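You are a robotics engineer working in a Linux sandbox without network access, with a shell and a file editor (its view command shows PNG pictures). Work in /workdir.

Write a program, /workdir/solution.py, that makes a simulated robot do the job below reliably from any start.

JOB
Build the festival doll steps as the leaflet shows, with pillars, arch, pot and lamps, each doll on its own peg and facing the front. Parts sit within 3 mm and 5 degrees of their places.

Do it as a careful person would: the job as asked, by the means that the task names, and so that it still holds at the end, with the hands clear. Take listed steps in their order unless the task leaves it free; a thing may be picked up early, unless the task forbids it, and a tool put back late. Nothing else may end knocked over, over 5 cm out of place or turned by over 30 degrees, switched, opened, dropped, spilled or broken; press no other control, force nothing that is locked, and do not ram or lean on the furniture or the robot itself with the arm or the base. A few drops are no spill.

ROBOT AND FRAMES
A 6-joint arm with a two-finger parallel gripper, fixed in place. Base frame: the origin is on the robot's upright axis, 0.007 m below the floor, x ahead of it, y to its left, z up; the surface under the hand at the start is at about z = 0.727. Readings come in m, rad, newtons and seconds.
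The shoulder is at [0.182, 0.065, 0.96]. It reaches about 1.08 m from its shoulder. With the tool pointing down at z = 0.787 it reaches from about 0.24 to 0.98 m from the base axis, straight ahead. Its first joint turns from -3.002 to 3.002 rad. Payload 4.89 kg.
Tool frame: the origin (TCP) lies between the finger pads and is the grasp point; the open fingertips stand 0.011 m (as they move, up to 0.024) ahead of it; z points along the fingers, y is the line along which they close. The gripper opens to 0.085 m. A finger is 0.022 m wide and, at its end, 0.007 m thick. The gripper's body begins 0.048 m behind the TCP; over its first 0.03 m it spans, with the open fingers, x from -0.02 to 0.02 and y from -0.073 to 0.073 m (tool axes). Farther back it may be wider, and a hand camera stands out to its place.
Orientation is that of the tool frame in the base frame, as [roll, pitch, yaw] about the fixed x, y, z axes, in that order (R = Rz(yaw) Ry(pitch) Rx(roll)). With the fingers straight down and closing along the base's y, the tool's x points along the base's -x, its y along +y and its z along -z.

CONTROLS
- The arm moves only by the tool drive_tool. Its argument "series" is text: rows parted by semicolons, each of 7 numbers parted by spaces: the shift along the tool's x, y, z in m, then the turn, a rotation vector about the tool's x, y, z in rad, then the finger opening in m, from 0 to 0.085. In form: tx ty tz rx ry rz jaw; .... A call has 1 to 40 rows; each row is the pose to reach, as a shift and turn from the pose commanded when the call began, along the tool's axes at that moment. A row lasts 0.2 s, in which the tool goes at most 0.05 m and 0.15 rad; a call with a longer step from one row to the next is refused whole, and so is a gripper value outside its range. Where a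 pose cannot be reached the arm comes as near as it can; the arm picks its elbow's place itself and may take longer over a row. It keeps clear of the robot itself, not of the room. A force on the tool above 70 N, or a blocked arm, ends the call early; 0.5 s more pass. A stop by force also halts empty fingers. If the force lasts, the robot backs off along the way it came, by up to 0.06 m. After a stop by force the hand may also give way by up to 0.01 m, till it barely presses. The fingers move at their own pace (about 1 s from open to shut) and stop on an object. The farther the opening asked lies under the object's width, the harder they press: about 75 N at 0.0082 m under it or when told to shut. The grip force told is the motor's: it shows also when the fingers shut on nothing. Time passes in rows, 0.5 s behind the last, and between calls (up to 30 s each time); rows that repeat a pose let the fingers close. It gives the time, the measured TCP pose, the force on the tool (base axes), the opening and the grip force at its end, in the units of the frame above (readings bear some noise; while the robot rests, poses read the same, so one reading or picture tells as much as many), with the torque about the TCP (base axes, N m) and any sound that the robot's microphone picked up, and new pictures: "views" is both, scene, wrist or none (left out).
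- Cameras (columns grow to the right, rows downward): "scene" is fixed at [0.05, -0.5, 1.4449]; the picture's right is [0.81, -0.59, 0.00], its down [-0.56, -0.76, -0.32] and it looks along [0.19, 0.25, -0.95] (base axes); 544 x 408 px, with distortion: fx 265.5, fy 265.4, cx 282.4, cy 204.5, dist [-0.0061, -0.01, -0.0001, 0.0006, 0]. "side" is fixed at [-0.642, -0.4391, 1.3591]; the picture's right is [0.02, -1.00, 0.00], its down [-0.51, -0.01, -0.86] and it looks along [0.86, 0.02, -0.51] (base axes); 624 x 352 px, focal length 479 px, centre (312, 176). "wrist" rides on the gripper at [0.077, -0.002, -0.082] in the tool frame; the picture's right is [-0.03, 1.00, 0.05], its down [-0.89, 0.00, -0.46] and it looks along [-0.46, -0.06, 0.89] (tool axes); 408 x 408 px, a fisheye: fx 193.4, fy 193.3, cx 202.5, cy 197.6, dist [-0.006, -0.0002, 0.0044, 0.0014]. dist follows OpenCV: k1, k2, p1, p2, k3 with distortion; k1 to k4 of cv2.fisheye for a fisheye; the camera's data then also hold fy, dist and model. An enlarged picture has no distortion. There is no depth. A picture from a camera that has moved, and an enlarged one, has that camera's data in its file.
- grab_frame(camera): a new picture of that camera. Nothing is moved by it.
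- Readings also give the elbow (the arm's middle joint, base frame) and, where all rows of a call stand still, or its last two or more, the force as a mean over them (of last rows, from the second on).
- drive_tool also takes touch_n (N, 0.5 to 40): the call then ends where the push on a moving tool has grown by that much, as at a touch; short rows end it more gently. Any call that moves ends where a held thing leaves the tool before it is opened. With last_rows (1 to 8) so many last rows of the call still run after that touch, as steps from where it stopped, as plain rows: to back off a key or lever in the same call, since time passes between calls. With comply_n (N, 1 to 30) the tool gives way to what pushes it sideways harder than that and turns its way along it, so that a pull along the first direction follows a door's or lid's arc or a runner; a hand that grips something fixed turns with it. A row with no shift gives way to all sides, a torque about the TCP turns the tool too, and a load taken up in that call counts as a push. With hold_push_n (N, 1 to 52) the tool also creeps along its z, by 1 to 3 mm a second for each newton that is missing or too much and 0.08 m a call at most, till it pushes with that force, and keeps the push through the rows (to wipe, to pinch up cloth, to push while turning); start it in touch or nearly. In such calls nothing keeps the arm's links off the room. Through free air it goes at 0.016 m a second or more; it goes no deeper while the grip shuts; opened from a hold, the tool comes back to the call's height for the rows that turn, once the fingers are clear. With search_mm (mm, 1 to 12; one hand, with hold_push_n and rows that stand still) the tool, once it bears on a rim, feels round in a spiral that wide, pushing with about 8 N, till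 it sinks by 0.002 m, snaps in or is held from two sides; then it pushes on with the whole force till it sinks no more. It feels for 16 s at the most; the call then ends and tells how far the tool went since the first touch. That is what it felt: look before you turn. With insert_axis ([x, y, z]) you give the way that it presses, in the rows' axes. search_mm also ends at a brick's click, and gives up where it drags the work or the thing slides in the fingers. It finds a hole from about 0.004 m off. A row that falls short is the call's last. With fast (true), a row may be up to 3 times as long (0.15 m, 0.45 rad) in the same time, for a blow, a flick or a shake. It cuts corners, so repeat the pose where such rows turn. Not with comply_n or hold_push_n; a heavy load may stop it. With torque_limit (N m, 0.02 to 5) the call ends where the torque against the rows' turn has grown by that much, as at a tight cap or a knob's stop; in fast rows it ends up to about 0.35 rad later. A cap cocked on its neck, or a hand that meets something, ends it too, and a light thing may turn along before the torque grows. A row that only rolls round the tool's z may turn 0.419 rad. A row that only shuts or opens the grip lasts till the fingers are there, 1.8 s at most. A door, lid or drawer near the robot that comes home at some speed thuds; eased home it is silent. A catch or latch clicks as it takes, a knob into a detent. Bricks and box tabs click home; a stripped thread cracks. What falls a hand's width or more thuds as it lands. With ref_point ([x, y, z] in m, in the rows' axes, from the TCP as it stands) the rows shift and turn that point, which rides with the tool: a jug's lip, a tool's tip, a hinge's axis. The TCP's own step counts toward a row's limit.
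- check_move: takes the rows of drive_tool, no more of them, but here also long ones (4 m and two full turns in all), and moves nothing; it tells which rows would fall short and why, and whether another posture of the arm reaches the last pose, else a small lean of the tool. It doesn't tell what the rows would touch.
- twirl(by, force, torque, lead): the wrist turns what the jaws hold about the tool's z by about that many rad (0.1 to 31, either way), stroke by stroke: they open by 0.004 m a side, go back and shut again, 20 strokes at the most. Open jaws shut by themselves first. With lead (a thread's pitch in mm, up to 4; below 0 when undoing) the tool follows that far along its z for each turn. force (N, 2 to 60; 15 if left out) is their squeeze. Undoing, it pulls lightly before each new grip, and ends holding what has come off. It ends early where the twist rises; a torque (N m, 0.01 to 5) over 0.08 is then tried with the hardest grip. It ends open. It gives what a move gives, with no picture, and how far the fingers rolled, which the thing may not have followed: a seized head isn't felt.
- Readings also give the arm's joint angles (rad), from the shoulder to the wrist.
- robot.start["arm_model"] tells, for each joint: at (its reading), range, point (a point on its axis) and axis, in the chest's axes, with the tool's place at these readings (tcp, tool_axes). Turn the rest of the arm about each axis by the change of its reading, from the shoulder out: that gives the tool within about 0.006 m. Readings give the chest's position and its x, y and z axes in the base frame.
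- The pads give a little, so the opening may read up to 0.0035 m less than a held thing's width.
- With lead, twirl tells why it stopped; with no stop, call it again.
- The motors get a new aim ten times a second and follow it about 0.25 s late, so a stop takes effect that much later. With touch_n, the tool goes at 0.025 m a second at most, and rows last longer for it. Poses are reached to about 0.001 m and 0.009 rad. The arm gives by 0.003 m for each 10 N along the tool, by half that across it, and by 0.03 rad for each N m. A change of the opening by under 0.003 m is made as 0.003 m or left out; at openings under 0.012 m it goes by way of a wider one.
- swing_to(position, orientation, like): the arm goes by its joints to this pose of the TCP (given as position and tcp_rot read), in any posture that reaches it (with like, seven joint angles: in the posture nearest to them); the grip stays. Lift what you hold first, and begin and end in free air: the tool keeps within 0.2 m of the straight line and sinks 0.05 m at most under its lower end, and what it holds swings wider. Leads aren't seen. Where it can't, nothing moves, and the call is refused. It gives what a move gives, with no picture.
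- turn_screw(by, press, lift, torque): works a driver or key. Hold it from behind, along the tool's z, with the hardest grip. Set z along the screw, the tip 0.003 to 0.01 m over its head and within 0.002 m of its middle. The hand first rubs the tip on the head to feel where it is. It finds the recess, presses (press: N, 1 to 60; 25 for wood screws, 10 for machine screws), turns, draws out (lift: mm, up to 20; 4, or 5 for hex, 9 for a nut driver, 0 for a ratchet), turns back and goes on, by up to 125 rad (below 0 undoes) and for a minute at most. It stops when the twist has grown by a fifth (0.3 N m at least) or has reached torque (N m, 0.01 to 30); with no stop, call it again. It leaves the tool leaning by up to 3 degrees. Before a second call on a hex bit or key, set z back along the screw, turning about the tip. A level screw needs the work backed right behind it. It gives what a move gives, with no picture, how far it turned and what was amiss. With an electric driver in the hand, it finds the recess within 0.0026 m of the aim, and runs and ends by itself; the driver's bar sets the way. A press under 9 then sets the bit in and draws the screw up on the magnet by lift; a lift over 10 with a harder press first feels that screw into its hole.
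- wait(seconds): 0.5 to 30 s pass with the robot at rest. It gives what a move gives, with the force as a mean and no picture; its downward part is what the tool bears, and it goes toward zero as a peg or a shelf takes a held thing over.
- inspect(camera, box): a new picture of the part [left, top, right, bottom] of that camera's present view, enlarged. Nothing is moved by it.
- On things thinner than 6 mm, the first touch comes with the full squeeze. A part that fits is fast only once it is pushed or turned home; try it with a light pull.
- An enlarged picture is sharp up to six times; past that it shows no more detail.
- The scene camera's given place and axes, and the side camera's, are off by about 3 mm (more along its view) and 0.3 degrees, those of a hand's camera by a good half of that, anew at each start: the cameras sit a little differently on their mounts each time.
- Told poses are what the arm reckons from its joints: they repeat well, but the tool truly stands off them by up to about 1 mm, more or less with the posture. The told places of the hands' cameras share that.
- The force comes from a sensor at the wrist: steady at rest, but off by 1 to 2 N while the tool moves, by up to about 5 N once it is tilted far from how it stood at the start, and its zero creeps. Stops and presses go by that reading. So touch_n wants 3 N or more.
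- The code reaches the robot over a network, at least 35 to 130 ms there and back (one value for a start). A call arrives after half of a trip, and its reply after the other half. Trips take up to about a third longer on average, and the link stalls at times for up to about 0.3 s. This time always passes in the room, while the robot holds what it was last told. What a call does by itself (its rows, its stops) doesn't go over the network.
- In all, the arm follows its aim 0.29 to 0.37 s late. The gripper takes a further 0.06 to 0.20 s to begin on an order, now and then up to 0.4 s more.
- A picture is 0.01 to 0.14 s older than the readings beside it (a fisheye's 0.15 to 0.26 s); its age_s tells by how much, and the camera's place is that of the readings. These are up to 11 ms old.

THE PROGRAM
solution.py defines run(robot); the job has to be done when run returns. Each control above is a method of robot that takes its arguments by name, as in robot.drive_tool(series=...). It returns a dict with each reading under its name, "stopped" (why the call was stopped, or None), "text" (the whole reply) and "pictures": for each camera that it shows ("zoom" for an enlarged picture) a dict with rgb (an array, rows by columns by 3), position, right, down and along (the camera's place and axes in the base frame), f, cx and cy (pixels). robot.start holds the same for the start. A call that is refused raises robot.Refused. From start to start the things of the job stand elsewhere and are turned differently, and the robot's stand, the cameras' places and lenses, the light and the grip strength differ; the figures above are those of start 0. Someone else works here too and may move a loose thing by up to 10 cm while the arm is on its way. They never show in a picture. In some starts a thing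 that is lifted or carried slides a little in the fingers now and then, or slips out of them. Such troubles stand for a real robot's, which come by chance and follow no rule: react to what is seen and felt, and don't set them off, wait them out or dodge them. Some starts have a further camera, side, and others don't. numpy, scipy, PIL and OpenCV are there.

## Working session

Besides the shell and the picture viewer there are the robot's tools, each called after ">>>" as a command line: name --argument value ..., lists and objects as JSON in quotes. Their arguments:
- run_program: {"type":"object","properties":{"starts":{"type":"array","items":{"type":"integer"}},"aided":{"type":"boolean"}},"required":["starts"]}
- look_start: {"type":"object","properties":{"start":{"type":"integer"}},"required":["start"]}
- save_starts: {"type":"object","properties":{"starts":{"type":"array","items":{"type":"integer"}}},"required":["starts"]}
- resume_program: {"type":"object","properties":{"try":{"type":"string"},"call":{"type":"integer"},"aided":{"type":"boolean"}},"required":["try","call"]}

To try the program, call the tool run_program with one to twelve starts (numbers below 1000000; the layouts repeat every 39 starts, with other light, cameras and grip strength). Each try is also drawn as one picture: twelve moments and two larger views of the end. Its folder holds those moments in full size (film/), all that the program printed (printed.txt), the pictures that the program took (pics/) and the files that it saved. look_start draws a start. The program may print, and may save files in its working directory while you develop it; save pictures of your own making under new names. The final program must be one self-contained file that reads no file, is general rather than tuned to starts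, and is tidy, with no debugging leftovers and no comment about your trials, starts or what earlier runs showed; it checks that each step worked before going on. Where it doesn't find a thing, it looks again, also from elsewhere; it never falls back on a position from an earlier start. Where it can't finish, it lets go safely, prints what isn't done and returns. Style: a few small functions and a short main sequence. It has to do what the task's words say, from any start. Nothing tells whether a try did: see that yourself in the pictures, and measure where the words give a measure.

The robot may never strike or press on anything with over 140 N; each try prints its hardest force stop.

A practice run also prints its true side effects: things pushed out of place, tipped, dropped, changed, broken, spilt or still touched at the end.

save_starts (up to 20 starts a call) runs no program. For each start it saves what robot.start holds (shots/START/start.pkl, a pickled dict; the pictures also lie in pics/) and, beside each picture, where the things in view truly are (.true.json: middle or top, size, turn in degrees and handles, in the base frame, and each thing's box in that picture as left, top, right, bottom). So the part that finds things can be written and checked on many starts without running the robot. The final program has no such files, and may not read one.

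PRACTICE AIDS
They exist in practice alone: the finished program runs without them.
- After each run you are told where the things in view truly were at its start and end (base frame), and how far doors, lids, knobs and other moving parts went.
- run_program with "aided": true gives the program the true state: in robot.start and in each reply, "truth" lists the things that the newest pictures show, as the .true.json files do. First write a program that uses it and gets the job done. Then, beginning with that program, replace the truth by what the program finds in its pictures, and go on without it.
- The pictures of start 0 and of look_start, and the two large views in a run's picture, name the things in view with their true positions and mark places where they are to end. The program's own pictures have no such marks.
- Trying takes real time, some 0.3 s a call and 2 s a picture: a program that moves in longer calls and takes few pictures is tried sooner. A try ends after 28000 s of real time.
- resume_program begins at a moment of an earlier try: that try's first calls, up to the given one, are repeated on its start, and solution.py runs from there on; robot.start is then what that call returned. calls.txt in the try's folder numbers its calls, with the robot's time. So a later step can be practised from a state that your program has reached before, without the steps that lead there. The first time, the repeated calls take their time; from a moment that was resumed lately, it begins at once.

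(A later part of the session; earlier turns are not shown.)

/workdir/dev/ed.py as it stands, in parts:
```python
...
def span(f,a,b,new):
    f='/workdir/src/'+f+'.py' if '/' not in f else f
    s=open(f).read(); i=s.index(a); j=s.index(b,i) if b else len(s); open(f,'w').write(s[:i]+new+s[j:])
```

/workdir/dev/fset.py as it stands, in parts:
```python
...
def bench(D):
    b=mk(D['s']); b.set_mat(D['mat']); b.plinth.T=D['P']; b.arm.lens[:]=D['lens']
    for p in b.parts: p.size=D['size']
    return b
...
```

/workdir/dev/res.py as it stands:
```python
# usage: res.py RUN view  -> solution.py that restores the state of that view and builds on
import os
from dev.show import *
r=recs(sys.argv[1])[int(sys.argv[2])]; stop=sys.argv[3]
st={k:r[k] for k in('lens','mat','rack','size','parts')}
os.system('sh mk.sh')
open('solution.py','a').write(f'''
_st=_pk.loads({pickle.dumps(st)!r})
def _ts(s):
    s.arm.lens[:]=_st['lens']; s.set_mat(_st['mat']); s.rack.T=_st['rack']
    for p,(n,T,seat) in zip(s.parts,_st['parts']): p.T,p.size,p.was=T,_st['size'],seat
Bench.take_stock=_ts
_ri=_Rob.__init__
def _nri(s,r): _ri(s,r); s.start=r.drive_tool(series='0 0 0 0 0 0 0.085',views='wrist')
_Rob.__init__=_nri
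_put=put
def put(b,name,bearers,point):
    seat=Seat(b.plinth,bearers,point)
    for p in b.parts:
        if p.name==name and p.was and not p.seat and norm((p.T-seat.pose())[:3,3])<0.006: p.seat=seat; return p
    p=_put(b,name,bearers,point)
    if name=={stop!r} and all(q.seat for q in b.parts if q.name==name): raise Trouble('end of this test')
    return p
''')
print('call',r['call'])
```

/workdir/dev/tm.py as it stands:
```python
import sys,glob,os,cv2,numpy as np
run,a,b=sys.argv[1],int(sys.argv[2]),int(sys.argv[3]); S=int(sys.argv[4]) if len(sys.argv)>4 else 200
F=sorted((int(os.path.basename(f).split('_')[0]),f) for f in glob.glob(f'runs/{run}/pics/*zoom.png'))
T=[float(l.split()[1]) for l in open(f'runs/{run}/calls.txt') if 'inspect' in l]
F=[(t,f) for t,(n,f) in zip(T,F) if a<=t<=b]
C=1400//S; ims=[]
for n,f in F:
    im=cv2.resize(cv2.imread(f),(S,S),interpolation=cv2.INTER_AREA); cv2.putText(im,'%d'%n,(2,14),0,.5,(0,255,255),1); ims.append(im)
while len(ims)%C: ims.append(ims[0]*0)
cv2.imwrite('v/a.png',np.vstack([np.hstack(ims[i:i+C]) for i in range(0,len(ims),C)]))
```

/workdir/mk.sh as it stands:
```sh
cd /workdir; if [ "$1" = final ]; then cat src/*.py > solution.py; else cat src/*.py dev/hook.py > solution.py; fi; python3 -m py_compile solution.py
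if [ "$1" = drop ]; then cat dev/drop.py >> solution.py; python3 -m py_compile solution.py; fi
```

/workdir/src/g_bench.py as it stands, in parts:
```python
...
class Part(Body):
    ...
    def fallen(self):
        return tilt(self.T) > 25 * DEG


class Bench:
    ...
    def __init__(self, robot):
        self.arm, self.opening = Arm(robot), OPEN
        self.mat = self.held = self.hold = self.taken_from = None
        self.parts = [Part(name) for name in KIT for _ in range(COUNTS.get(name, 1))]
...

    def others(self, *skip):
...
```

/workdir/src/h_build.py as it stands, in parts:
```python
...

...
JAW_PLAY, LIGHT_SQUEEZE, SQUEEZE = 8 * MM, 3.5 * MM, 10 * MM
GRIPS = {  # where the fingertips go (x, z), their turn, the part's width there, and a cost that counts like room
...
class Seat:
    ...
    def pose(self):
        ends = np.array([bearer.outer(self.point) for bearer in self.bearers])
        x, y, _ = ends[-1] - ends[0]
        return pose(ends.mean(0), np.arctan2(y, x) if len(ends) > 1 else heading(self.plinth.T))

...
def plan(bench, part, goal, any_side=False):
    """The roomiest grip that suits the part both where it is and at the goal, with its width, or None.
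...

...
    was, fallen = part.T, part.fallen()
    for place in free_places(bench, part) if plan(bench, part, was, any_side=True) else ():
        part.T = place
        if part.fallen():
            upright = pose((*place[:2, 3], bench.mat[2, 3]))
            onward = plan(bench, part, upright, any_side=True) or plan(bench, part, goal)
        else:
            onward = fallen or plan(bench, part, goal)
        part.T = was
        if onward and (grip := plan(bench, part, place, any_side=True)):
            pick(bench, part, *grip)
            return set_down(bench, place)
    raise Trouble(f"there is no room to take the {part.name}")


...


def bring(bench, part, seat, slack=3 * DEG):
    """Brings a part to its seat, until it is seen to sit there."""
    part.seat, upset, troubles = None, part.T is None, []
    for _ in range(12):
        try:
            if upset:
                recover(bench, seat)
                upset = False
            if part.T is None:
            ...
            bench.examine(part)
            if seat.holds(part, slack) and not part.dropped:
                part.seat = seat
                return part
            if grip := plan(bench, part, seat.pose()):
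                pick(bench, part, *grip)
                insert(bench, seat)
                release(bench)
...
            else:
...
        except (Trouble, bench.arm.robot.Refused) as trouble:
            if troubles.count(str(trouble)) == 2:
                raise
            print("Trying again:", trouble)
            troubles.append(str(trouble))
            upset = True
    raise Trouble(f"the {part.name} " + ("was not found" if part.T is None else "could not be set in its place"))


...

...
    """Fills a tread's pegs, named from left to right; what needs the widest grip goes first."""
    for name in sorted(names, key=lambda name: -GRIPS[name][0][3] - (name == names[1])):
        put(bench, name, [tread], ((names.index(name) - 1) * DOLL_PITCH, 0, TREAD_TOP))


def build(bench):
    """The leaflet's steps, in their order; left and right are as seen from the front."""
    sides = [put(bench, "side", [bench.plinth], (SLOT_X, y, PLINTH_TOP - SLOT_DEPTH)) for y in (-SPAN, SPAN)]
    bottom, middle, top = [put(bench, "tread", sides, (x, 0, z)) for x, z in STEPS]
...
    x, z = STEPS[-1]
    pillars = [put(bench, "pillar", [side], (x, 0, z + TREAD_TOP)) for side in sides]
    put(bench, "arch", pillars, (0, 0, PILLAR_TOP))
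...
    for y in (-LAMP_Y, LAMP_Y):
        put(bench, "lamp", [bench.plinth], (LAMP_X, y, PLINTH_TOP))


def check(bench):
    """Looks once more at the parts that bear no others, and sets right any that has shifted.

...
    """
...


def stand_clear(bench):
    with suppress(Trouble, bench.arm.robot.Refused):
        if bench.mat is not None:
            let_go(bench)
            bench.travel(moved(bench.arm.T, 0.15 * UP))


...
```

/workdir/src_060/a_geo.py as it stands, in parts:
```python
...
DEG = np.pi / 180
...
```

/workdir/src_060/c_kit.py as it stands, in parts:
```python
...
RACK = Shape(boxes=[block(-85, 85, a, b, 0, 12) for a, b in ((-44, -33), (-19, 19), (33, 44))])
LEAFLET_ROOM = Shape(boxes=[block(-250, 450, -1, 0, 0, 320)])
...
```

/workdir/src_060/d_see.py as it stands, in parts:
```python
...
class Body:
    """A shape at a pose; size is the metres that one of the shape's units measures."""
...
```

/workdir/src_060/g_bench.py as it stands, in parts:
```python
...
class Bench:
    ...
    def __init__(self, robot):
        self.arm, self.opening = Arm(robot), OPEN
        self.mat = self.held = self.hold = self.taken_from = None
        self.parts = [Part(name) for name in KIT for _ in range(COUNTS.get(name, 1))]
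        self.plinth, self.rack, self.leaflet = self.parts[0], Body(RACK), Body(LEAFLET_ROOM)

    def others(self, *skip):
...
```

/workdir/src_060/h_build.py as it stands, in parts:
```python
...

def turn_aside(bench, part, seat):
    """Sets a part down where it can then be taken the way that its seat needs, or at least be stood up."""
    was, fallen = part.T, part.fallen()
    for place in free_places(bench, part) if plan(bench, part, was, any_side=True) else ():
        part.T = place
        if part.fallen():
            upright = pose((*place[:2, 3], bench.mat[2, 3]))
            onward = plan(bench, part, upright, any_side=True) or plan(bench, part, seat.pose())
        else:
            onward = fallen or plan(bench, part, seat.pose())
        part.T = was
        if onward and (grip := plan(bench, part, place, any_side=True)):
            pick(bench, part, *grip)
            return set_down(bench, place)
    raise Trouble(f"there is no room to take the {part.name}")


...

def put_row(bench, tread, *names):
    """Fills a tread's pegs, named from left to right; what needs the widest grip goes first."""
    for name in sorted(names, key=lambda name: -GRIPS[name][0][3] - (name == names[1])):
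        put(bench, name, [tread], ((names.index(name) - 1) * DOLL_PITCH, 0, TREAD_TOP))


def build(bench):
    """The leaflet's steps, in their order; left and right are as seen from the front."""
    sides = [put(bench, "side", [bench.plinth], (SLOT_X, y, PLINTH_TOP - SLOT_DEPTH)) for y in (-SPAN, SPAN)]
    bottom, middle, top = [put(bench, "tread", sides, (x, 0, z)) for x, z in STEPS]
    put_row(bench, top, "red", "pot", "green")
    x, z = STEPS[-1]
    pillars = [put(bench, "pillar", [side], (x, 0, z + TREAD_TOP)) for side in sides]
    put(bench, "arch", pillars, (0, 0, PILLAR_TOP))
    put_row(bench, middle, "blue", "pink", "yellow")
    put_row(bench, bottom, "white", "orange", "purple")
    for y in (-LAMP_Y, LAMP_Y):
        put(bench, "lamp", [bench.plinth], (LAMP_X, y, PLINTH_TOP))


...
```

```bash
cd /workdir && diff -rq src src_060; cat > dev/e85.py <<'EOF'
from dev.ed import *
sub('g_bench','''        self.plinth, self.rack, self.leaflet = self.parts[0], Body(RACK), Body(LEAFLET_ROOM)
''','''        self.plinth, self.arch = (part for part in self.parts if part.name in ("plinth", "arch"))
        self.rack, self.leaflet = Body(RACK), Body(LEAFLET_ROOM)
''')
sub('h_build','''JAW_PLAY, LIGHT_SQUEEZE, SQUEEZE =''','''TOP_ROW, MIDDLE_ROW, BOTTOM_ROW = ("red", "pot", "green"), ("blue", "pink", "yellow"), ("white", "orange", "purple")
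JAW_PLAY, LIGHT_SQUEEZE, SQUEEZE =''')
sub('h_build','''def turn_aside(bench, part, seat):
    """Sets a part down where it can then be taken the way that its seat needs, or at least be stood up."""''','''def turn_aside(bench, part, goal):
    """Sets a part down where it can then be taken the way that its goal needs, or at least be stood up."""''')
sub('h_build','any_side=True) or plan(bench, part, seat.pose())','any_side=True) or plan(bench, part, goal)')
sub('h_build','fallen or plan(bench, part, seat.pose())','fallen or plan(bench, part, goal)')
sub('h_build','''            else:
                turn_aside(bench, part, seat)
''','''            elif part.name in TOP_ROW and not part.fallen() and roofed(bench, seat):
                bench.arch.seat = None
                turn_aside(bench, bench.arch, bench.arch.T)
            else:
                turn_aside(bench, part, seat.pose())
''')
sub('h_build','''def bring(bench''','''def roofed(bench, seat):
    return bench.arch.T is not None and bench.arch.T[2, 3] > seat.pose()[2, 3]


def bring(bench''')
sub('h_build','def put_row(bench, tread, *names):','def put_row(bench, tread, names):')
sub('h_build','top, "red", "pot", "green")','top, TOP_ROW)')
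sub('h_build','middle, "blue", "pink", "yellow")','middle, MIDDLE_ROW)')
sub('h_build','bottom, "white", "orange", "purple")','bottom, BOTTOM_ROW)')
span('h_build','def check(bench):','def stand_clear','''def check(bench):
    """Looks once more at the parts that bear no others, and sets right any that has shifted.

    The arch comes last, since it has to be lifted off for a doll under it.
    """
    seats = {part: part.seat for part in sorted(bench.parts[1:], key=lambda part: part is bench.arch)}
    for part, seat in seats.items():
        if not any(part in other.bearers for other in seats.values()):
            bring(bench, part, seat, 4 * DEG)


''')
EOF
python3 -m dev.e85 && awk 'length>120' src/*.py; sh mk.sh; grep -n "lamp" runs/061_start251/log.txt | sed -n 14,30p | cut -c1-90
```

```text
286:746/1182   hold lamp [166] q0 0.83 qz 0.82 qf 0.84 final q0.83 [-0.4 -0.1 0.0] [0.1 0.
289:752/1192   hold lamp [167] q0 0.89 qz 0.89 qf 0.89 final q0.89 [0.0 0.1 -0.0] [0.0 0.1
290:757/1199   fit examine lamp [168] q0.87 [-0.2 -0.2 -0.5][0.3 -0.2 0.0]
291:760/1202   fit examine lamp [168, 169] q0.84 [1.0 -0.2 1.1][0.1 0.1 0.0]
292:760/1202 SEATED lamp [0.9 0.4 0.6] tilt 0.1 turn 0.1
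296:769/1213   fit examine lamp [172] q0.88 [-0.2 0.3 -0.7][0.1 -0.1 -0.0]
297:772/1216   fit examine lamp [172, 173] q0.87 [0.1 -0.0 0.2][-0.1 0.1 0.0]
298:772/1216 SEATED lamp [0.1 0.4 -0.7] tilt 0.2 turn -0.2
299:775/1219   fit examine lamp [174] q0.84 [-0.2 0.1 -0.8][-0.2 -0.0 -0.0]
300:778/1222   fit examine lamp [174, 175] q0.85 [-0.2 0.3 -0.4][0.1 -0.1 -0.0]
301:778/1222 SEATED lamp [0.5 0.8 -0.6] tilt 0.1 turn 0.1
```

```bash
cd /workdir && cat > dev/twist.py <<'EOF'
_ck=check
def check(b):
    for p in b.parts:
        if p.name in('red','green'):
            p.seat.pose=(lambda f,a:lambda:f()@pose(yaw=a*DEG))(p.seat.pose,25 if p.name=='red' else -25)
    _ck(b)
EOF
./py dev/res.py 061_start251 170 none && cat dev/twist.py >> solution.py
```

```text
call 763
```

>>> resume_program --try "061_start251" --call 763

```text
start 251: the program ran to its end; ended at 1466 s after 200 calls; force stops 0; side effects: none; picture: runs/070_start251/film.png
truly, at the start (base frame, m): doll steps plinth middle [0.37, -0.313, 0.734], turned -134.0 degrees; white stepped side middle [0.532, -0.254, 0.792], turned 42.0 degrees; white stepped side middle [0.567, -0.222, 0.792], turned 42.0 degrees; red tread middle [0.042, -0.43, 0.737], turned -149.0 degrees; red tread middle [0.156, -0.438, 0.737], turned 41.0 degrees; red tread middle [0.194, -0.495, 0.737], turned 42.0 degrees; gold pillar middle [0.406, -0.136, 0.767], turned 7.0 degrees; gold pillar middle [0.454, -0.104, 0.767], turned 2.0 degrees; green arch middle [0.179, -0.589, 0.743], turned -161.0 degrees; white doll middle [0.566, -0.001, 0.744], turned -99.0 degrees; orange doll middle [0.519, -0.018, 0.747], turned -140.0 degrees; purple doll middle [0.647, -0.087, 0.744], turned 157.0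 degrees; blue doll middle [0.632, -0.22, 0.749], turned -22.0 degrees; pink doll middle [0.561, -0.163, 0.748], turned 43.0 degrees; yellow doll middle [0.48, -0.025, 0.749], turned 151.0 degrees; red doll middle [0.607, -0.115, 0.753], turned -67.0 degrees
truly, at the end (base frame, m): doll steps plinth middle [0.37, -0.313, 0.734], turned -134.0 degrees; white stepped side middle [0.32, -0.39, 0.798], turned -134.0 degrees; white stepped side middle [0.443, -0.26, 0.798], turned -134.0 degrees; red tread middle [0.382, -0.325, 0.813], turned -134.0 degrees; red tread middle [0.349, -0.292, 0.775], turned 46.0 degrees; red tread middle [0.415, -0.357, 0.85], turned 46.0 degrees; gold pillar middle [0.477, -0.293, 0.897], turned -8.0 degrees; gold pillar middle [0.355, -0.422, 0.897], turned -34.0 degrees; green arch middle [0.416, -0.359, 0.955], turned -133.0 degrees; white doll middle [0.384, -0.255, 0.799], turned -133.0 degrees; orange doll middle [0.348, -0.293, 0.802], turned -133.0 degrees; purple doll middle [0.313, -0.329, 0.799], turned -134.0 degrees; blue doll middle [0.417, -0.287, 0.841], turned -133.0 degrees; pink doll middle [0.381, -0.325, 0.84], turned -133.0 degrees; yellow doll middle [0.346, -0.361, 0.841], turned -134.0 degrees; red doll middle [0.451, -0.32, 0.883], turned -107.0 degrees
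The doll steps are built.
real 1324 s, cpu 16 s, 50 views
```

```bash
cd /workdir && grep "PICK\|SEATED\|TROUBLE\|!" runs/070_start251/log.txt | cut -c1-110; sh mk.sh final; awk 'length>120' solution.py; tail -42 solution.py; cp solution.py final_071.py; cp -r src src_071
```

```text
6/1212 SEATED arch [-0.3 0.6 -0.6] tilt 0.4 turn 0.0
12/1219 SEATED lamp [0.4 -0.1 0.4] tilt 0.0 turn -0.2
18/1225 SEATED lamp [0.7 0.5 -0.0] tilt 0.1 turn 0.1
24/1232 SEATED pot [-0.0 -0.9 -0.3] tilt 0.3 turn -0.2
30/1238 NOT SEATED red [-0.5 -0.3 -0.3] tilt 0.1 turn -23.0
48/1253 PICK arch turn_aside yaw 0 lean -0 [0 0 39] room 30.0
68/1288 NOT SEATED red [-0.8 -0.1 -0.4] tilt 0.1 turn -23.5
70/1288 PICK red bring yaw 50 lean 15 [2 3 42] room 8.9
92/1326 SEATED red [0.3 0.6 -0.3] tilt 0.1 turn 1.2
98/1332 NOT SEATED green [0.0 -0.1 -0.2] tilt 0.0 turn 25.1
100/1332 PICK green bring yaw -50 lean 15 [2 -3 42] room 9.1
122/1369 SEATED green [-0.2 0.1 -0.1] tilt 0.1 turn 0.1
128/1376 SEATED blue [0.4 0.0 -0.7] tilt 0.3 turn 0.3
134/1382 SEATED yellow [0.1 -0.2 -0.3] tilt 0.1 turn -0.7
140/1388 SEATED pink [0.5 0.6 0.1] tilt 0.0 turn 0.8
146/1395 SEATED orange [0.1 0.7 -0.3] tilt 0.2 turn 0.9
152/1401 SEATED white [1.0 0.5 0.6] tilt 1.0 turn 0.5
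158/1407 SEATED purple [1.4 -0.3 0.8] tilt 0.9 turn -0.2
166/1414 PICK arch bring yaw -180 lean -0 [0 -0 39] room 14.5
193/1457 SEATED arch [0.7 0.3 -0.3] tilt 0.2 turn 0.3
    """The leaflet's steps, in their order; left and right are as seen from the front."""
    sides = [put(bench, "side", [bench.plinth], (SLOT_X, y, PLINTH_TOP - SLOT_DEPTH)) for y in (-SPAN, SPAN)]
    bottom, middle, top = [put(bench, "tread", sides, (x, 0, z)) for x, z in STEPS]
    put_row(bench, top, TOP_ROW)
    x, z = STEPS[-1]
    pillars = [put(bench, "pillar", [side], (x, 0, z + TREAD_TOP)) for side in sides]
    put(bench, "arch", pillars, (0, 0, PILLAR_TOP))
    put_row(bench, middle, MIDDLE_ROW)
    put_row(bench, bottom, BOTTOM_ROW)
    for y in (-LAMP_Y, LAMP_Y):
        put(bench, "lamp", [bench.plinth], (LAMP_X, y, PLINTH_TOP))


def check(bench):
    """Looks once more at the parts that bear no others, and sets right any that has shifted.

    The arch comes last, since it has to be lifted off for a doll under it.
    """
    seats = {part: part.seat for part in sorted(bench.parts[1:], key=lambda part: part is bench.arch)}
    for part, seat in seats.items():
        if not any(part in other.bearers for other in seats.values()):
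            bring(bench, part, seat, 4 * DEG)


def stand_clear(bench):
    with suppress(Trouble, bench.arm.robot.Refused):
        if bench.mat is not None:
            let_go(bench)
            bench.travel(moved(bench.arm.T, 0.15 * UP))


def run(robot):
    bench = Bench(robot)
    try:
        bench.take_stock()
        build(bench)
        check(bench)
        print("The doll steps are built.")
    except (Trouble, robot.Refused) as trouble:
        print(f"Not finished: {trouble}. Not in place:", ", ".join(p.name for p in bench.parts[1:] if not p.seat))
    finally:
        stand_clear(bench)
```

>>> run_program --starts '[257,258,259,260,261,263,264,265,266,267,269,270]'

```text
start 257: the program ran to its end; ended at 700 s after 399 calls; force stops 0; side effects: none; picture: runs/071_start257/film.png
truly, at the start (base frame, m): doll steps plinth middle [0.446, -0.344, 0.749], turned -134.0 degrees; white stepped side middle [0.587, -0.269, 0.809], turned 45.0 degrees; white stepped side middle [0.621, -0.235, 0.809], turned 45.0 degrees; red tread middle [0.097, -0.461, 0.753], turned 29.0 degrees; red tread middle [0.193, -0.484, 0.753], turned 38.0 degrees; red tread middle [0.258, -0.516, 0.753], turned 42.0 degrees; gold pillar middle [0.459, -0.15, 0.783], turned 79.0 degrees; gold pillar middle [0.475, -0.121, 0.783], turned -178.0 degrees; green arch middle [0.276, -0.662, 0.759], turned -106.0 degrees; white doll middle [0.71, -0.113, 0.76], turned 89.0 degrees; orange doll middle [0.596, 0.026, 0.763], turned -8.0 degrees; purple doll middle [0.736, -0.187, 0.76], turned 177.0 degrees; blue doll middle [0.527, -0.024, 0.765], turned -79.0 degrees; pink doll middle [0.627, -0.172, 0.764], turned 23.0 degrees; yellow doll middle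 [0.616, -0.064, 0.765], turned -152.0 degrees; red doll middle [0.703, -0.256, 0.769], turned -75.0 degrees
truly, at the end (base frame, m): doll steps plinth middle [0.446, -0.344, 0.749], turned -134.0 degrees; white stepped side middle [0.394, -0.422, 0.815], turned -134.0 degrees; white stepped side middle [0.522, -0.291, 0.815], turned -134.0 degrees; red tread middle [0.458, -0.357, 0.83], turned 46.0 degrees; red tread middle [0.424, -0.322, 0.792], turned 45.0 degrees; red tread middle [0.493, -0.39, 0.868], turned 46.0 degrees; gold pillar middle [0.459, -0.15, 0.783], turned 79.0 degrees; gold pillar middle [0.475, -0.121, 0.783], turned -178.0 degrees; green arch middle [0.277, -0.662, 0.759], turned -106.0 degrees; white doll middle [0.71, -0.113, 0.76], turned 89.0 degrees; orange doll middle [0.596, 0.026, 0.763], turned -8.0 degrees; purple doll middle [0.736, -0.187, 0.76], turned 177.0 degrees; blue doll middle [0.527, -0.024, 0.765], turned -79.0 degrees; pink doll middle [0.627, -0.172, 0.764], turned 23.0 degrees; yellow doll middle [0.616, -0.064, 0.765], turned -152.0 degrees; red doll middle [0.703, -0.256, 0.769], turned -75.0 degrees
Not finished: the red was not found. Not in place: arch, pillar, pillar, lamp, lamp, red, green, blue, yellow, pink, orange, white, purple

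start 258: the program ran to its end; ended at 1291 s after 789 calls; force stops 0; side effects: none; picture: runs/071_start258/film.png
truly, at the start (base frame, m): doll steps plinth middle [0.326, -0.295, 0.733], turned -141.0 degrees; white stepped side middle [0.472, -0.211, 0.794], turned 52.0 degrees; white stepped side middle [0.502, -0.172, 0.794], turned 52.0 degrees; red tread middle [0.038, -0.439, 0.737], turned 54.0 degrees; red tread middle [0.097, -0.464, 0.737], turned 53.0 degrees; red tread middle [0.162, -0.511, 0.737], turned 52.0 degrees; gold pillar middle [0.356, -0.114, 0.768], turned 164.0 degrees; gold pillar middle [0.361, -0.051, 0.768], turned 163.0 degrees; green arch middle [0.237, -0.576, 0.743], turned 52.0 degrees; white doll middle [0.493, -0.114, 0.744], turned 116.0 degrees; orange doll middle [0.408, 0.021, 0.747], turned 46.0 degrees; purple doll middle [0.534, -0.004, 0.744], turned -141.0 degrees; blue doll middle [0.588, -0.189, 0.75], turned 16.0 degrees; pink doll middle [0.432, 0.091, 0.748], turned -140.0 degrees; yellow doll middle [0.536, -0.046, 0.75], turned 32.0 degrees; red doll middle [0.445, -0.093, 0.754], turned 59.0 degrees
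truly, at the end (base frame, m): doll steps plinth middle [0.326, -0.295, 0.733], turned -141.0 degrees; white stepped side middle [0.264, -0.367, 0.8], turned -141.0 degrees; white stepped side middle [0.41, -0.25, 0.8], turned -141.0 degrees; red tread middle [0.368, -0.347, 0.855], turned 39.0 degrees; red tread middle [0.336, -0.308, 0.816], turned 39.0 degrees; red tread middle [0.306, -0.27, 0.776], turned 39.0 degrees; gold pillar middle [0.441, -0.287, 0.903], turned 160.0 degrees; gold pillar middle [0.295, -0.406, 0.903], turned 120.0 degrees; green arch middle [0.368, -0.347, 0.965], turned 39.0 degrees; white doll middle [0.348, -0.236, 0.801], turned -142.0 degrees; orange doll middle [0.306, -0.27, 0.804], turned -141.0 degrees; purple doll middle [0.264, -0.304, 0.801], turned -140.0 degrees; blue doll middle [0.379, -0.274, 0.846], turned -142.0 degrees; pink doll middle [0.336, -0.307, 0.845], turned -141.0 degrees; yellow doll middle [0.294, -0.341, 0.846], turned -141.0 degrees; red doll middle [0.41, -0.314, 0.889], turned -142.0 degrees
The doll steps are built.

start 259: the program ran to its end; ended at 1355 s after 844 calls; force stops 0; side effects: none; picture: runs/071_start259/film.png
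truly, at the start (base frame, m): doll steps plinth middle [0.345, -0.35, 0.735], turned -144.0 degrees; white stepped side middle [0.48, -0.28, 0.793], turned 45.0 degrees; white stepped side middle [0.514, -0.246, 0.793], turned 45.0 degrees; red tread middle [0.04, -0.449, 0.738], turned 44.0 degrees; red tread middle [0.087, -0.502, 0.738], turned -139.0 degrees; red tread middle [0.196, -0.554, 0.735], turned -150.0 degrees; gold pillar middle [0.348, -0.155, 0.768], turned 108.0 degrees; gold pillar middle [0.365, -0.108, 0.768], turned 167.0 degrees; green arch middle [0.226, -0.603, 0.744], turned 31.0 degrees; white doll middle [0.503, -0.014, 0.746], turned 10.0 degrees; orange doll middle [0.523, -0.176, 0.748], turned -122.0 degrees; purple doll middle [0.549, -0.068, 0.746], turned -40.0 degrees; blue doll middle [0.463, -0.136, 0.751], turned -151.0 degrees; pink doll middle [0.515, -0.126, 0.749], turned 58.0 degrees; yellow doll middle [0.587, -0.239, 0.751], turned 154.0 degrees; red doll middle [0.41, -0.053, 0.754], turned 92.0 degrees
truly, at the end (base frame, m): doll steps plinth middle [0.345, -0.35, 0.735], turned -144.0 degrees; white stepped side middle [0.283, -0.416, 0.799], turned -144.0 degrees; white stepped side middle [0.428, -0.311, 0.799], turned -144.0 degrees; red tread middle [0.327, -0.326, 0.776], turned 36.0 degrees; red tread middle [0.355, -0.364, 0.814], turned -144.0 degrees; red tread middle [0.383, -0.401, 0.852], turned -145.0 degrees; gold pillar middle [0.31, -0.453, 0.898], turned 88.0 degrees; gold pillar middle [0.456, -0.349, 0.898], turned 159.0 degrees; green arch middle [0.383, -0.401, 0.957], turned 36.0 degrees; white doll middle [0.369, -0.295, 0.8], turned -144.0 degrees; orange doll middle [0.328, -0.326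, 0.803], turned -144.0 degrees; purple doll middle [0.285, -0.355, 0.8], turned -144.0 degrees; blue doll middle [0.397, -0.333, 0.843], turned -144.0 degrees; pink doll middle [0.354, -0.363, 0.842], turned -145.0 degrees; yellow doll middle [0.312, -0.394, 0.843], turned -144.0 degrees; red doll middle [0.426, -0.371, 0.884], turned -143.0 degrees
Trying again: the white is not in the fingers
Trying again: the white is not where it was
The doll steps are built.

start 260: the program ran to its end; ended at 1165 s after 739 calls; force stops 0; side effects: none; picture: runs/071_start260/film.png
truly, at the start (base frame, m): doll steps plinth middle [0.426, -0.395, 0.735], turned -144.0 degrees; white stepped side middle [0.591, -0.302, 0.795], turned 40.0 degrees; white stepped side middle [0.628, -0.271, 0.795], turned 40.0 degrees; red tread middle [0.136, -0.414, 0.739], turned 57.0 degrees; red tread middle [0.19, -0.48, 0.739], turned 45.0 degrees; red tread middle [0.238, -0.553, 0.739], turned 51.0 degrees; gold pillar middle [0.499, -0.164, 0.769], turned 156.0 degrees; gold pillar middle [0.497, -0.106, 0.769], turned -175.0 degrees; green arch middle [0.291, -0.624, 0.745], turned 55.0 degrees; white doll middle [0.62, -0.025, 0.746], turned -171.0 degrees; orange doll middle [0.756, -0.217, 0.749], turned -164.0 degrees; purple doll middle [0.646, -0.136, 0.746], turned -44.0 degrees; blue doll middle [0.677, -0.198, 0.751], turned 76.0 degrees; pink doll middle [0.591, -0.118, 0.75], turned 10.0 degrees; yellow doll middle [0.58, -0.034, 0.751], turned 154.0 degrees; red doll middle [0.636, -0.221, 0.755], turned 130.0 degrees
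truly, at the end (base frame, m): doll steps plinth middle [0.425, -0.395, 0.735], turned -144.0 degrees; white stepped side middle [0.361, -0.463, 0.801], turned -144.0 degrees; white stepped side middle [0.511, -0.354, 0.801], turned -144.0 degrees; red tread middle [0.408, -0.37, 0.778], turned 36.0 degrees; red tread middle [0.436, -0.408, 0.817], turned 36.0 degrees; red tread middle [0.465, -0.448, 0.856], turned 36.0 degrees; gold pillar middle [0.54, -0.394, 0.904], turned 140.0 degrees; gold pillar middle [0.39, -0.503, 0.904], turned 140.0 degrees; green arch middle [0.465, -0.447, 0.965], turned 36.0 degrees; white doll middle [0.451, -0.338, 0.803], turned -144.0 degrees; orange doll middle [0.407, -0.369, 0.806], turned -144.0 degrees; purple doll middle [0.364, -0.401, 0.803], turned -144.0 degrees; blue doll middle [0.479, -0.377, 0.847], turned -144.0 degrees; pink doll middle [0.436, -0.408, 0.846], turned -145.0 degrees; yellow doll middle [0.392, -0.439, 0.847], turned -144.0 degrees; red doll middle [0.508, -0.415, 0.89], turned -144.0 degrees
The doll steps are built.

start 261: the program ran to its end; ended at 1120 s after 739 calls; force stops 0; side effects: none; picture: runs/071_start261/film.png
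truly, at the start (base frame, m): doll steps plinth middle [0.366, -0.321, 0.738], turned -142.0 degrees; white stepped side middle [0.528, -0.236, 0.797], turned 40.0 degrees; white stepped side middle [0.565, -0.205, 0.797], turned 40.0 degrees; red tread middle [0.092, -0.353, 0.741], turned 42.0 degrees; red tread middle [0.124, -0.412, 0.741], turned 40.0 degrees; red tread middle [0.172, -0.469, 0.741], turned -149.0 degrees; gold pillar middle [0.425, -0.14, 0.772], turned -80.0 degrees; gold pillar middle [0.457, -0.062, 0.772], turned 173.0 degrees; green arch middle [0.236, -0.529, 0.747], turned 25.0 degrees; white doll middle [0.675, -0.085, 0.749], turned 179.0 degrees; orange doll middle [0.595, -0.137, 0.752], turned 128.0 degrees; purple doll middle [0.625, -0.012, 0.749], turned -66.0 degrees; blue doll middle [0.635, -0.197, 0.754], turned 80.0 degrees; pink doll middle [0.506, 0.034, 0.753], turned -159.0 degrees; yellow doll middle [0.629, -0.09, 0.754], turned -162.0 degrees; red doll middle [0.511, -0.099, 0.758], turned 52.0 degrees
truly, at the end (base frame, m): doll steps plinth middle [0.366, -0.321, 0.738], turned -142.0 degrees; white stepped side middle [0.305, -0.391, 0.803], turned -142.0 degrees; white stepped side middle [0.448, -0.278, 0.803], turned -142.0 degrees; red tread middle [0.376, -0.334, 0.818], turned 38.0 degrees; red tread middle [0.405, -0.372, 0.857], turned 38.0 degrees; red tread middle [0.347, -0.295, 0.78], turned -142.0 degrees; gold pillar middle [0.334, -0.428, 0.904], turned -112.0 degrees; gold pillar middle [0.477, -0.315, 0.904], turned 151.0 degrees; green arch middle [0.405, -0.373, 0.964], turned 38.0 degrees; white doll middle [0.388, -0.263, 0.804], turned -142.0 degrees; orange doll middle [0.346,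 -0.295, 0.807], turned -142.0 degrees; purple doll middle [0.305, -0.328, 0.804], turned -142.0 degrees; blue doll middle [0.417, -0.3, 0.848], turned -142.0 degrees; pink doll middle [0.376, -0.333, 0.847], turned -142.0 degrees; yellow doll middle [0.334, -0.366, 0.848], turned -142.0 degrees; red doll middle [0.447, -0.34, 0.89], turned -142.0 degrees
The doll steps are built.

start 263: the program ran to its end; ended at 1422 s after 902 calls; force stops 0; side effects: golu arch was dropped, not set down; picture: runs/071_start263/film.png
truly, at the start (base frame, m): doll steps plinth middle [0.422, -0.281, 0.742], turned -144.0 degrees; white stepped side middle [0.558, -0.205, 0.802], turned 45.0 degrees; white stepped side middle [0.593, -0.171, 0.802], turned 45.0 degrees; red tread middle [0.106, -0.363, 0.745], turned 47.0 degrees; red tread middle [0.158, -0.419, 0.745], turned 44.0 degrees; red tread middle [0.22, -0.456, 0.745], turned -135.0 degrees; gold pillar middle [0.425, -0.1, 0.776], turned -148.0 degrees; gold pillar middle [0.435, -0.045, 0.776], turned -112.0 degrees; green arch middle [0.303, -0.528, 0.751], turned 29.0 degrees; white doll middle [0.608, 0.029, 0.753], turned -77.0 degrees; orange doll middle [0.512, 0.062, 0.756], turned -38.0 degrees; purple doll middle [0.701, -0.141, 0.753], turned -32.0 degrees; blue doll middle [0.542, -0.023, 0.758], turned -118.0 degrees; pink doll middle [0.686, -0.021, 0.757], turned -64.0 degrees; yellow doll middle [0.558, 0.063, 0.758], turned -24.0 degrees; red doll middle [0.635, -0.085, 0.762], turned -83.0 degrees
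truly, at the end (base frame, m): doll steps plinth middle [0.422, -0.282, 0.742], turned -144.0 degrees; white stepped side middle [0.356, -0.35, 0.808], turned -144.0 degrees; white stepped side middle [0.507, -0.24, 0.808], turned -144.0 degrees; red tread middle [0.403, -0.256, 0.785], turned 36.0 degrees; red tread middle [0.432, -0.295, 0.824], turned 36.0 degrees; red tread middle [0.461, -0.335, 0.863], turned -144.0 degrees; gold pillar middle [0.385, -0.39, 0.912], turned -177.0 degrees; gold pillar middle [0.536, -0.28, 0.912], turned -132.0 degrees; green arch middle [0.522, -0.422, 0.732], turned 13.0 degrees; white doll middle [0.447, -0.224, 0.81], turned -144.0 degrees; orange doll middle [0.403, -0.256, 0.813], turned -143.0 degrees; purple doll middle [0.359, -0.288, 0.81], turned -143.0 degrees; blue doll middle [0.475, -0.263, 0.854], turned -143.0 degrees; pink doll middle [0.431, -0.295, 0.853], turned -144.0 degrees; yellow doll middle [0.388, -0.327, 0.854], turned -143.0 degrees; red doll middle [0.504, -0.303, 0.897], turned -144.0 degrees
Trying again: the lamp is not where it was
Trying again: the arch is not where it was
Trying again: there is no room to take the arch
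Trying again: there is no room to take the arch
Not finished: there is no room to take the arch. Not in place: arch

start 264: the program ran to its end; ended at 1294 s after 791 calls; force stops 0; side effects: none; picture: runs/071_start264/film.png
truly, at the start (base frame, m): doll steps plinth middle [0.43, -0.34, 0.748], turned -144.0 degrees; white stepped side middle [0.59, -0.277, 0.805], turned 42.0 degrees; white stepped side middle [0.625, -0.246, 0.805], turned 42.0 degrees; red tread middle [0.176, -0.39, 0.751], turned 49.0 degrees; red tread middle [0.217, -0.446, 0.751], turned 52.0 degrees; red tread middle [0.266, -0.528, 0.751], turned 35.0 degrees; gold pillar middle [0.475, -0.159, 0.78], turned 38.0 degrees; gold pillar middle [0.493, -0.124, 0.78], turned -99.0 degrees; green arch middle [0.341, -0.573, 0.757], turned 42.0 degrees; white doll middle [0.714, -0.264, 0.758], turned 92.0 degrees; orange doll middle [0.634, -0.107, 0.761], turned 100.0 degrees; purple doll middle [0.717, -0.143, 0.758], turned 139.0 degrees; blue doll middle [0.687, -0.172, 0.763], turned 73.0 degrees; pink doll middle [0.661, -0.076, 0.762], turned -162.0 degrees; yellow doll middle [0.614, -0.01, 0.763], turned 47.0 degrees; red doll middle [0.561, -0.014, 0.767], turned 25.0 degrees
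truly, at the end (base frame, m): doll steps plinth middle [0.43, -0.34, 0.748], turned -144.0 degrees; white stepped side middle [0.368, -0.405, 0.811], turned -144.0 degrees; white stepped side middle [0.51, -0.301, 0.811], turned -144.0 degrees; red tread middle [0.412, -0.316, 0.788], turned 36.0 degrees; red tread middle [0.466, -0.391, 0.862], turned 36.0 degrees; red tread middle [0.439, -0.353, 0.825], turned 36.0 degrees; gold pillar middle [0.396, -0.443, 0.908], turned 12.0 degrees; gold pillar middle [0.537, -0.338, 0.908], turned -72.0 degrees; green arch middle [0.466, -0.39, 0.966], turned 37.0 degrees; white doll middle [0.453, -0.286, 0.812], turned -144.0 degrees; orange doll middle [0.413, -0.316, 0.815], turned -143.0 degrees; purple doll middle [0.372, -0.346, 0.812], turned -144.0 degrees; blue doll middle [0.48, -0.322, 0.854], turned -144.0 degrees; pink doll middle [0.439, -0.353, 0.853], turned -144.0 degrees; yellow doll middle [0.398, -0.383, 0.854], turned -143.0 degrees; red doll middle [0.508, -0.361, 0.895], turned -144.0 degrees
The doll steps are built.

start 265: the program ran to its end; ended at 1218 s after 787 calls; force stops 0; side effects: none; picture: runs/071_start265/film.png
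truly, at the start (base frame, m): doll steps plinth middle [0.428, -0.087, 0.739], turned -90.0 degrees; white stepped side middle [0.506, 0.066, 0.799], turned 84.0 degrees; white stepped side middle [0.51, 0.114, 0.799], turned 84.0 degrees; red tread middle [0.266, -0.325, 0.743], turned 82.0 degrees; red tread middle [0.343, -0.328, 0.743], turned 87.0 degrees; red tread middle [0.418, -0.347, 0.743], turned 84.0 degrees; gold pillar middle [0.34, 0.085, 0.773], turned -57.0 degrees; gold pillar middle [0.325, 0.118, 0.773], turned 91.0 degrees; green arch middle [0.5, -0.38, 0.749], turned -78.0 degrees; white doll middle [0.421, 0.271, 0.75], turned 64.0 degrees; orange doll middle [0.5, 0.281, 0.753], turned 147.0 degrees; purple doll middle [0.571, 0.229, 0.75], turned 24.0 degrees; blue doll middle [0.492, 0.239, 0.755], turned -67.0 degrees; pink doll middle [0.551, 0.185, 0.754], turned 110.0 degrees; yellow doll middle [0.324, 0.226, 0.755], turned -16.0 degrees; red doll middle [0.315, 0.183, 0.759], turned 9.0 degrees
truly, at the end (base frame, m): doll steps plinth middle [0.427, -0.087, 0.739], turned -90.0 degrees; white stepped side middle [0.444, -0.179, 0.805], turned -90.0 degrees; white stepped side middle [0.445, 0.005, 0.805], turned -90.0 degrees; red tread middle [0.444, -0.087, 0.82], turned 90.0 degrees; red tread middle [0.397, -0.087, 0.782], turned 90.0 degrees; red tread middle [0.493, -0.087, 0.859], turned 90.0 degrees; gold pillar middle [0.493, -0.18, 0.907], turned -81.0 degrees; gold pillar middle [0.494, 0.005, 0.907], turned 108.0 degrees; green arch middle [0.493, -0.087, 0.968], turned -91.0 degrees; white doll middle [0.397, -0.034, 0.806], turned -92.0 degrees; orange doll middle [0.396, -0.087, 0.809], turned -90.0 degrees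; purple doll middle [0.396, -0.141, 0.806], turned -90.0 degrees; blue doll middle [0.443, -0.034, 0.85], turned -90.0 degrees; pink doll middle [0.443, -0.087, 0.849], turned -90.0 degrees; yellow doll middle [0.443, -0.14, 0.85], turned -91.0 degrees; red doll middle [0.492, -0.034, 0.893], turned -90.0 degrees
The doll steps are built.

start 266: the program ran to its end; ended at 1384 s after 842 calls; force stops 0; side effects: none; picture: runs/071_start266/film.png
truly, at the start (base frame, m): doll steps plinth middle [0.444, -0.243, 0.749], turned -125.0 degrees; white stepped side middle [0.592, -0.171, 0.807], turned 49.0 degrees; white stepped side middle [0.623, -0.135, 0.807], turned 49.0 degrees; red tread middle [0.161, -0.359, 0.753], turned 51.0 degrees; red tread middle [0.255, -0.402, 0.753], turned 61.0 degrees; red tread middle [0.302, -0.459, 0.753], turned 64.0 degrees; gold pillar middle [0.476, -0.087, 0.783], turned -175.0 degrees; gold pillar middle [0.463, -0.013, 0.783], turned 116.0 degrees; green arch middle [0.354, -0.51, 0.759], turned 49.0 degrees; white doll middle [0.644, -0.1, 0.76], turned 100.0 degrees; orange doll middle [0.529, 0.088, 0.763], turned -6.0 degrees; purple doll middle [0.633, 0.034, 0.76], turned 48.0 degrees; blue doll middle [0.687, 0.017, 0.765], turned 37.0 degrees; pink doll middle [0.663, -0.035, 0.764], turned 30.0 degrees; yellow doll middle [0.68, -0.141, 0.765], turned -7.0 degrees; red doll middle [0.542, 0.011, 0.769], turned -68.0 degrees
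truly, at the end (base frame, m): doll steps plinth middle [0.444, -0.243, 0.749], turned -125.0 degrees; white stepped side middle [0.407, -0.326, 0.813], turned -125.0 degrees; white stepped side middle [0.509, -0.179, 0.813], turned -124.0 degrees; red tread middle [0.42, -0.226, 0.791], turned 55.0 degrees; red tread middle [0.497, -0.279, 0.866], turned 56.0 degrees; red tread middle [0.459, -0.253, 0.828], turned 55.0 degrees; gold pillar middle [0.446, -0.353, 0.912], turned 161.0 degrees; gold pillar middle [0.548, -0.206, 0.912], turned 101.0 degrees; green arch middle [0.497, -0.28, 0.971], turned 55.0 degrees; white doll middle [0.45, -0.184, 0.814], turned -125.0 degrees; orange doll middle [0.421, -0.227, 0.817], turned -125.0 degrees; purple doll middle [0.392, -0.269, 0.814], turned -124.0 degrees; blue doll middle [0.488, -0.211, 0.857], turned -123.0 degrees; pink doll middle [0.459, -0.253, 0.856], turned -124.0 degrees; yellow doll middle [0.429, -0.295, 0.857], turned -124.0 degrees; red doll middle [0.526, -0.236, 0.898], turned -125.0 degrees
Trying again: the white is not where it was
The doll steps are built.

start 267: the program ran to its end; ended at 1206 s after 744 calls; force stops 0; side effects: none; picture: runs/071_start267/film.png
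truly, at the start (base frame, m): doll steps plinth middle [0.426, -0.236, 0.733], turned -136.0 degrees; white stepped side middle [0.578, -0.142, 0.793], turned 49.0 degrees; white stepped side middle [0.61, -0.106, 0.793], turned 49.0 degrees; red tread middle [0.15, -0.336, 0.737], turned 49.0 degrees; red tread middle [0.217, -0.39, 0.737], turned 52.0 degrees; red tread middle [0.265, -0.434, 0.737], turned 49.0 degrees; gold pillar middle [0.464, -0.025, 0.767], turned 160.0 degrees; gold pillar middle [0.478, 0.035, 0.767], turned -132.0 degrees; green arch middle [0.329, -0.511, 0.743], turned -129.0 degrees; white doll middle [0.594, 0.106, 0.744], turned 7.0 degrees; orange doll middle [0.701, 0.038, 0.747], turned 69.0 degrees; purple doll middle [0.624, -0.061, 0.744], turned 71.0 degrees; blue doll middle [0.538, 0.012, 0.749], turned 19.0 degrees; pink doll middle [0.674, -0.093, 0.748], turned -73.0 degrees; yellow doll middle [0.526, 0.119, 0.749], turned -156.0 degrees; red doll middle [0.577, 0.044, 0.753], turned 105.0 degrees
truly, at the end (base frame, m): doll steps plinth middle [0.425, -0.236, 0.733], turned -136.0 degrees; white stepped side middle [0.504, -0.184, 0.799], turned -136.0 degrees; white stepped side middle [0.371, -0.311, 0.799], turned -136.0 degrees; red tread middle [0.404, -0.213, 0.776], turned -136.0 degrees; red tread middle [0.437, -0.247, 0.814], turned 44.0 degrees; red tread middle [0.471, -0.282, 0.853], turned 44.0 degrees; gold pillar middle [0.537, -0.219, 0.901], turned 146.0 degrees; gold pillar middle [0.405, -0.346, 0.901], turned 174.0 degrees; green arch middle [0.471, -0.282, 0.961], turned -136.0 degrees; white doll middle [0.443, -0.176, 0.8], turned -136.0 degrees; orange doll middle [0.404, -0.212, 0.803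], turned -136.0 degrees; purple doll middle [0.366, -0.25, 0.8], turned -136.0 degrees; blue doll middle [0.475, -0.21, 0.844], turned -136.0 degrees; pink doll middle [0.437, -0.247, 0.843], turned -136.0 degrees; yellow doll middle [0.399, -0.283, 0.844], turned -136.0 degrees; red doll middle [0.509, -0.245, 0.887], turned -137.0 degrees
The doll steps are built.

start 269: the program ran to its end; ended at 1279 s after 780 calls; force stops 0; side effects: none; picture: runs/071_start269/film.png
truly, at the start (base frame, m): doll steps plinth middle [0.426, -0.361, 0.734], turned -45.0 degrees; white stepped side middle [0.545, -0.267, 0.792], turned 49.0 degrees; white stepped side middle [0.575, -0.232, 0.792], turned 49.0 degrees; red tread middle [0.116, -0.45, 0.738], turned 54.0 degrees; red tread middle [0.183, -0.511, 0.738], turned 52.0 degrees; red tread middle [0.242, -0.547, 0.738], turned 49.0 degrees; gold pillar middle [0.406, -0.172, 0.767], turned -23.0 degrees; gold pillar middle [0.456, -0.108, 0.767], turned 169.0 degrees; green arch middle [0.297, -0.615, 0.743], turned -109.0 degrees; white doll middle [0.578, -0.164, 0.745], turned 67.0 degrees; orange doll middle [0.693, -0.169, 0.747], turned -95.0 degrees; purple doll middle [0.634, -0.092, 0.745], turned -145.0 degrees; blue doll middle [0.624, -0.155, 0.749], turned 58.0 degrees; pink doll middle [0.519, 0.027, 0.748], turned -23.0 degrees; yellow doll middle [0.646, -0.232, 0.749], turned 51.0 degrees; red doll middle [0.473, -0.027, 0.753], turned 98.0 degrees
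truly, at the end (base frame, m): doll steps plinth middle [0.426, -0.361, 0.734], turned -45.0 degrees; white stepped side middle [0.5, -0.412, 0.797], turned -45.0 degrees; white stepped side middle [0.375, -0.287, 0.797], turned -45.0 degrees; red tread middle [0.405, -0.383, 0.775], turned 135.0 degrees; red tread middle [0.438, -0.35, 0.812], turned 135.0 degrees; red tread middle [0.471, -0.317, 0.849], turned 135.0 degrees; gold pillar middle [0.409, -0.254, 0.896], turned -28.0 degrees; gold pillar middle [0.533, -0.379, 0.896], turned 144.0 degrees; green arch middle [0.471, -0.316, 0.954], turned -45.0 degrees; white doll middle [0.369, -0.347, 0.799], turned -44.0 degrees; orange doll middle [0.405, -0.382, 0.801], turned -45.0 degrees; purple doll middle [0.442, -0.418, 0.799], turned -44.0 degrees; blue doll middle [0.402, -0.313, 0.841], turned -44.0 degrees; pink doll middle [0.438, -0.35, 0.84], turned -44.0 degrees; yellow doll middle [0.475, -0.387, 0.841], turned -45.0 degrees; red doll middle [0.434, -0.282, 0.882], turned -45.0 degrees
The doll steps are built.

start 270: the program ran to its end; ended at 1228 s after 784 calls; force stops 0; side effects: none; picture: runs/071_start270/film.png
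truly, at the start (base frame, m): doll steps plinth middle [0.285, -0.428, 0.735], turned -150.0 degrees; white stepped side middle [0.458, -0.364, 0.795], turned 41.0 degrees; white stepped side middle [0.495, -0.332, 0.795], turned 41.0 degrees; red tread middle [-0.001, -0.489, 0.739], turned 35.0 degrees; red tread middle [0.042, -0.555, 0.739], turned 40.0 degrees; red tread middle [0.09, -0.611, 0.739], turned 44.0 degrees; gold pillar middle [0.343, -0.254, 0.769], turned -93.0 degrees; gold pillar middle [0.384, -0.18, 0.769], turned 125.0 degrees; green arch middle [0.173, -0.655, 0.744], turned 22.0 degrees; white doll middle [0.514, -0.127, 0.746], turned 145.0 degrees; orange doll middle [0.494, -0.188, 0.749], turned -32.0 degrees; purple doll middle [0.475, -0.065, 0.746], turned 160.0 degrees; blue doll middle [0.625, -0.29, 0.751], turned 150.0 degrees; pink doll middle [0.583, -0.195, 0.75], turned 139.0 degrees; yellow doll middle [0.384, -0.134, 0.751], turned 168.0 degrees; red doll middle [0.418, -0.106, 0.755], turned 108.0 degrees
truly, at the end (base frame, m): doll steps plinth middle [0.285, -0.428, 0.735], turned -150.0 degrees; white stepped side middle [0.214, -0.489, 0.801], turned -150.0 degrees; white stepped side middle [0.373, -0.396, 0.801], turned -150.0 degrees; red tread middle [0.293, -0.442, 0.816], turned 30.0 degrees; red tread middle [0.269, -0.4, 0.777], turned 30.0 degrees; red tread middle [0.318, -0.484, 0.855], turned 30.0 degrees; gold pillar middle [0.238, -0.531, 0.903], turned -124.0 degrees; gold pillar middle [0.397, -0.438, 0.903], turned 108.0 degrees; green arch middle [0.318, -0.484, 0.964], turned 30.0 degrees; white doll middle [0.315, -0.374, 0.802], turned -150.0 degrees; orange doll middle [0.269, -0.4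, 0.805], turned -149.0 degrees; purple doll middle [0.222, -0.427, 0.802], turned -149.0 degrees; blue doll middle [0.339, -0.415, 0.846], turned -149.0 degrees; pink doll middle [0.293, -0.442, 0.845], turned -149.0 degrees; yellow doll middle [0.247, -0.469, 0.846], turned -149.0 degrees; red doll middle [0.364, -0.457, 0.889], turned -149.0 degrees
The doll steps are built.
```

```bash
cd /workdir && ./py dev/tm.py 071_start257 0 60 350; cp v/a.png v/b.png; ./py dev/tm.py 071_start263 640 1290 140
```

```text
(no output)
```

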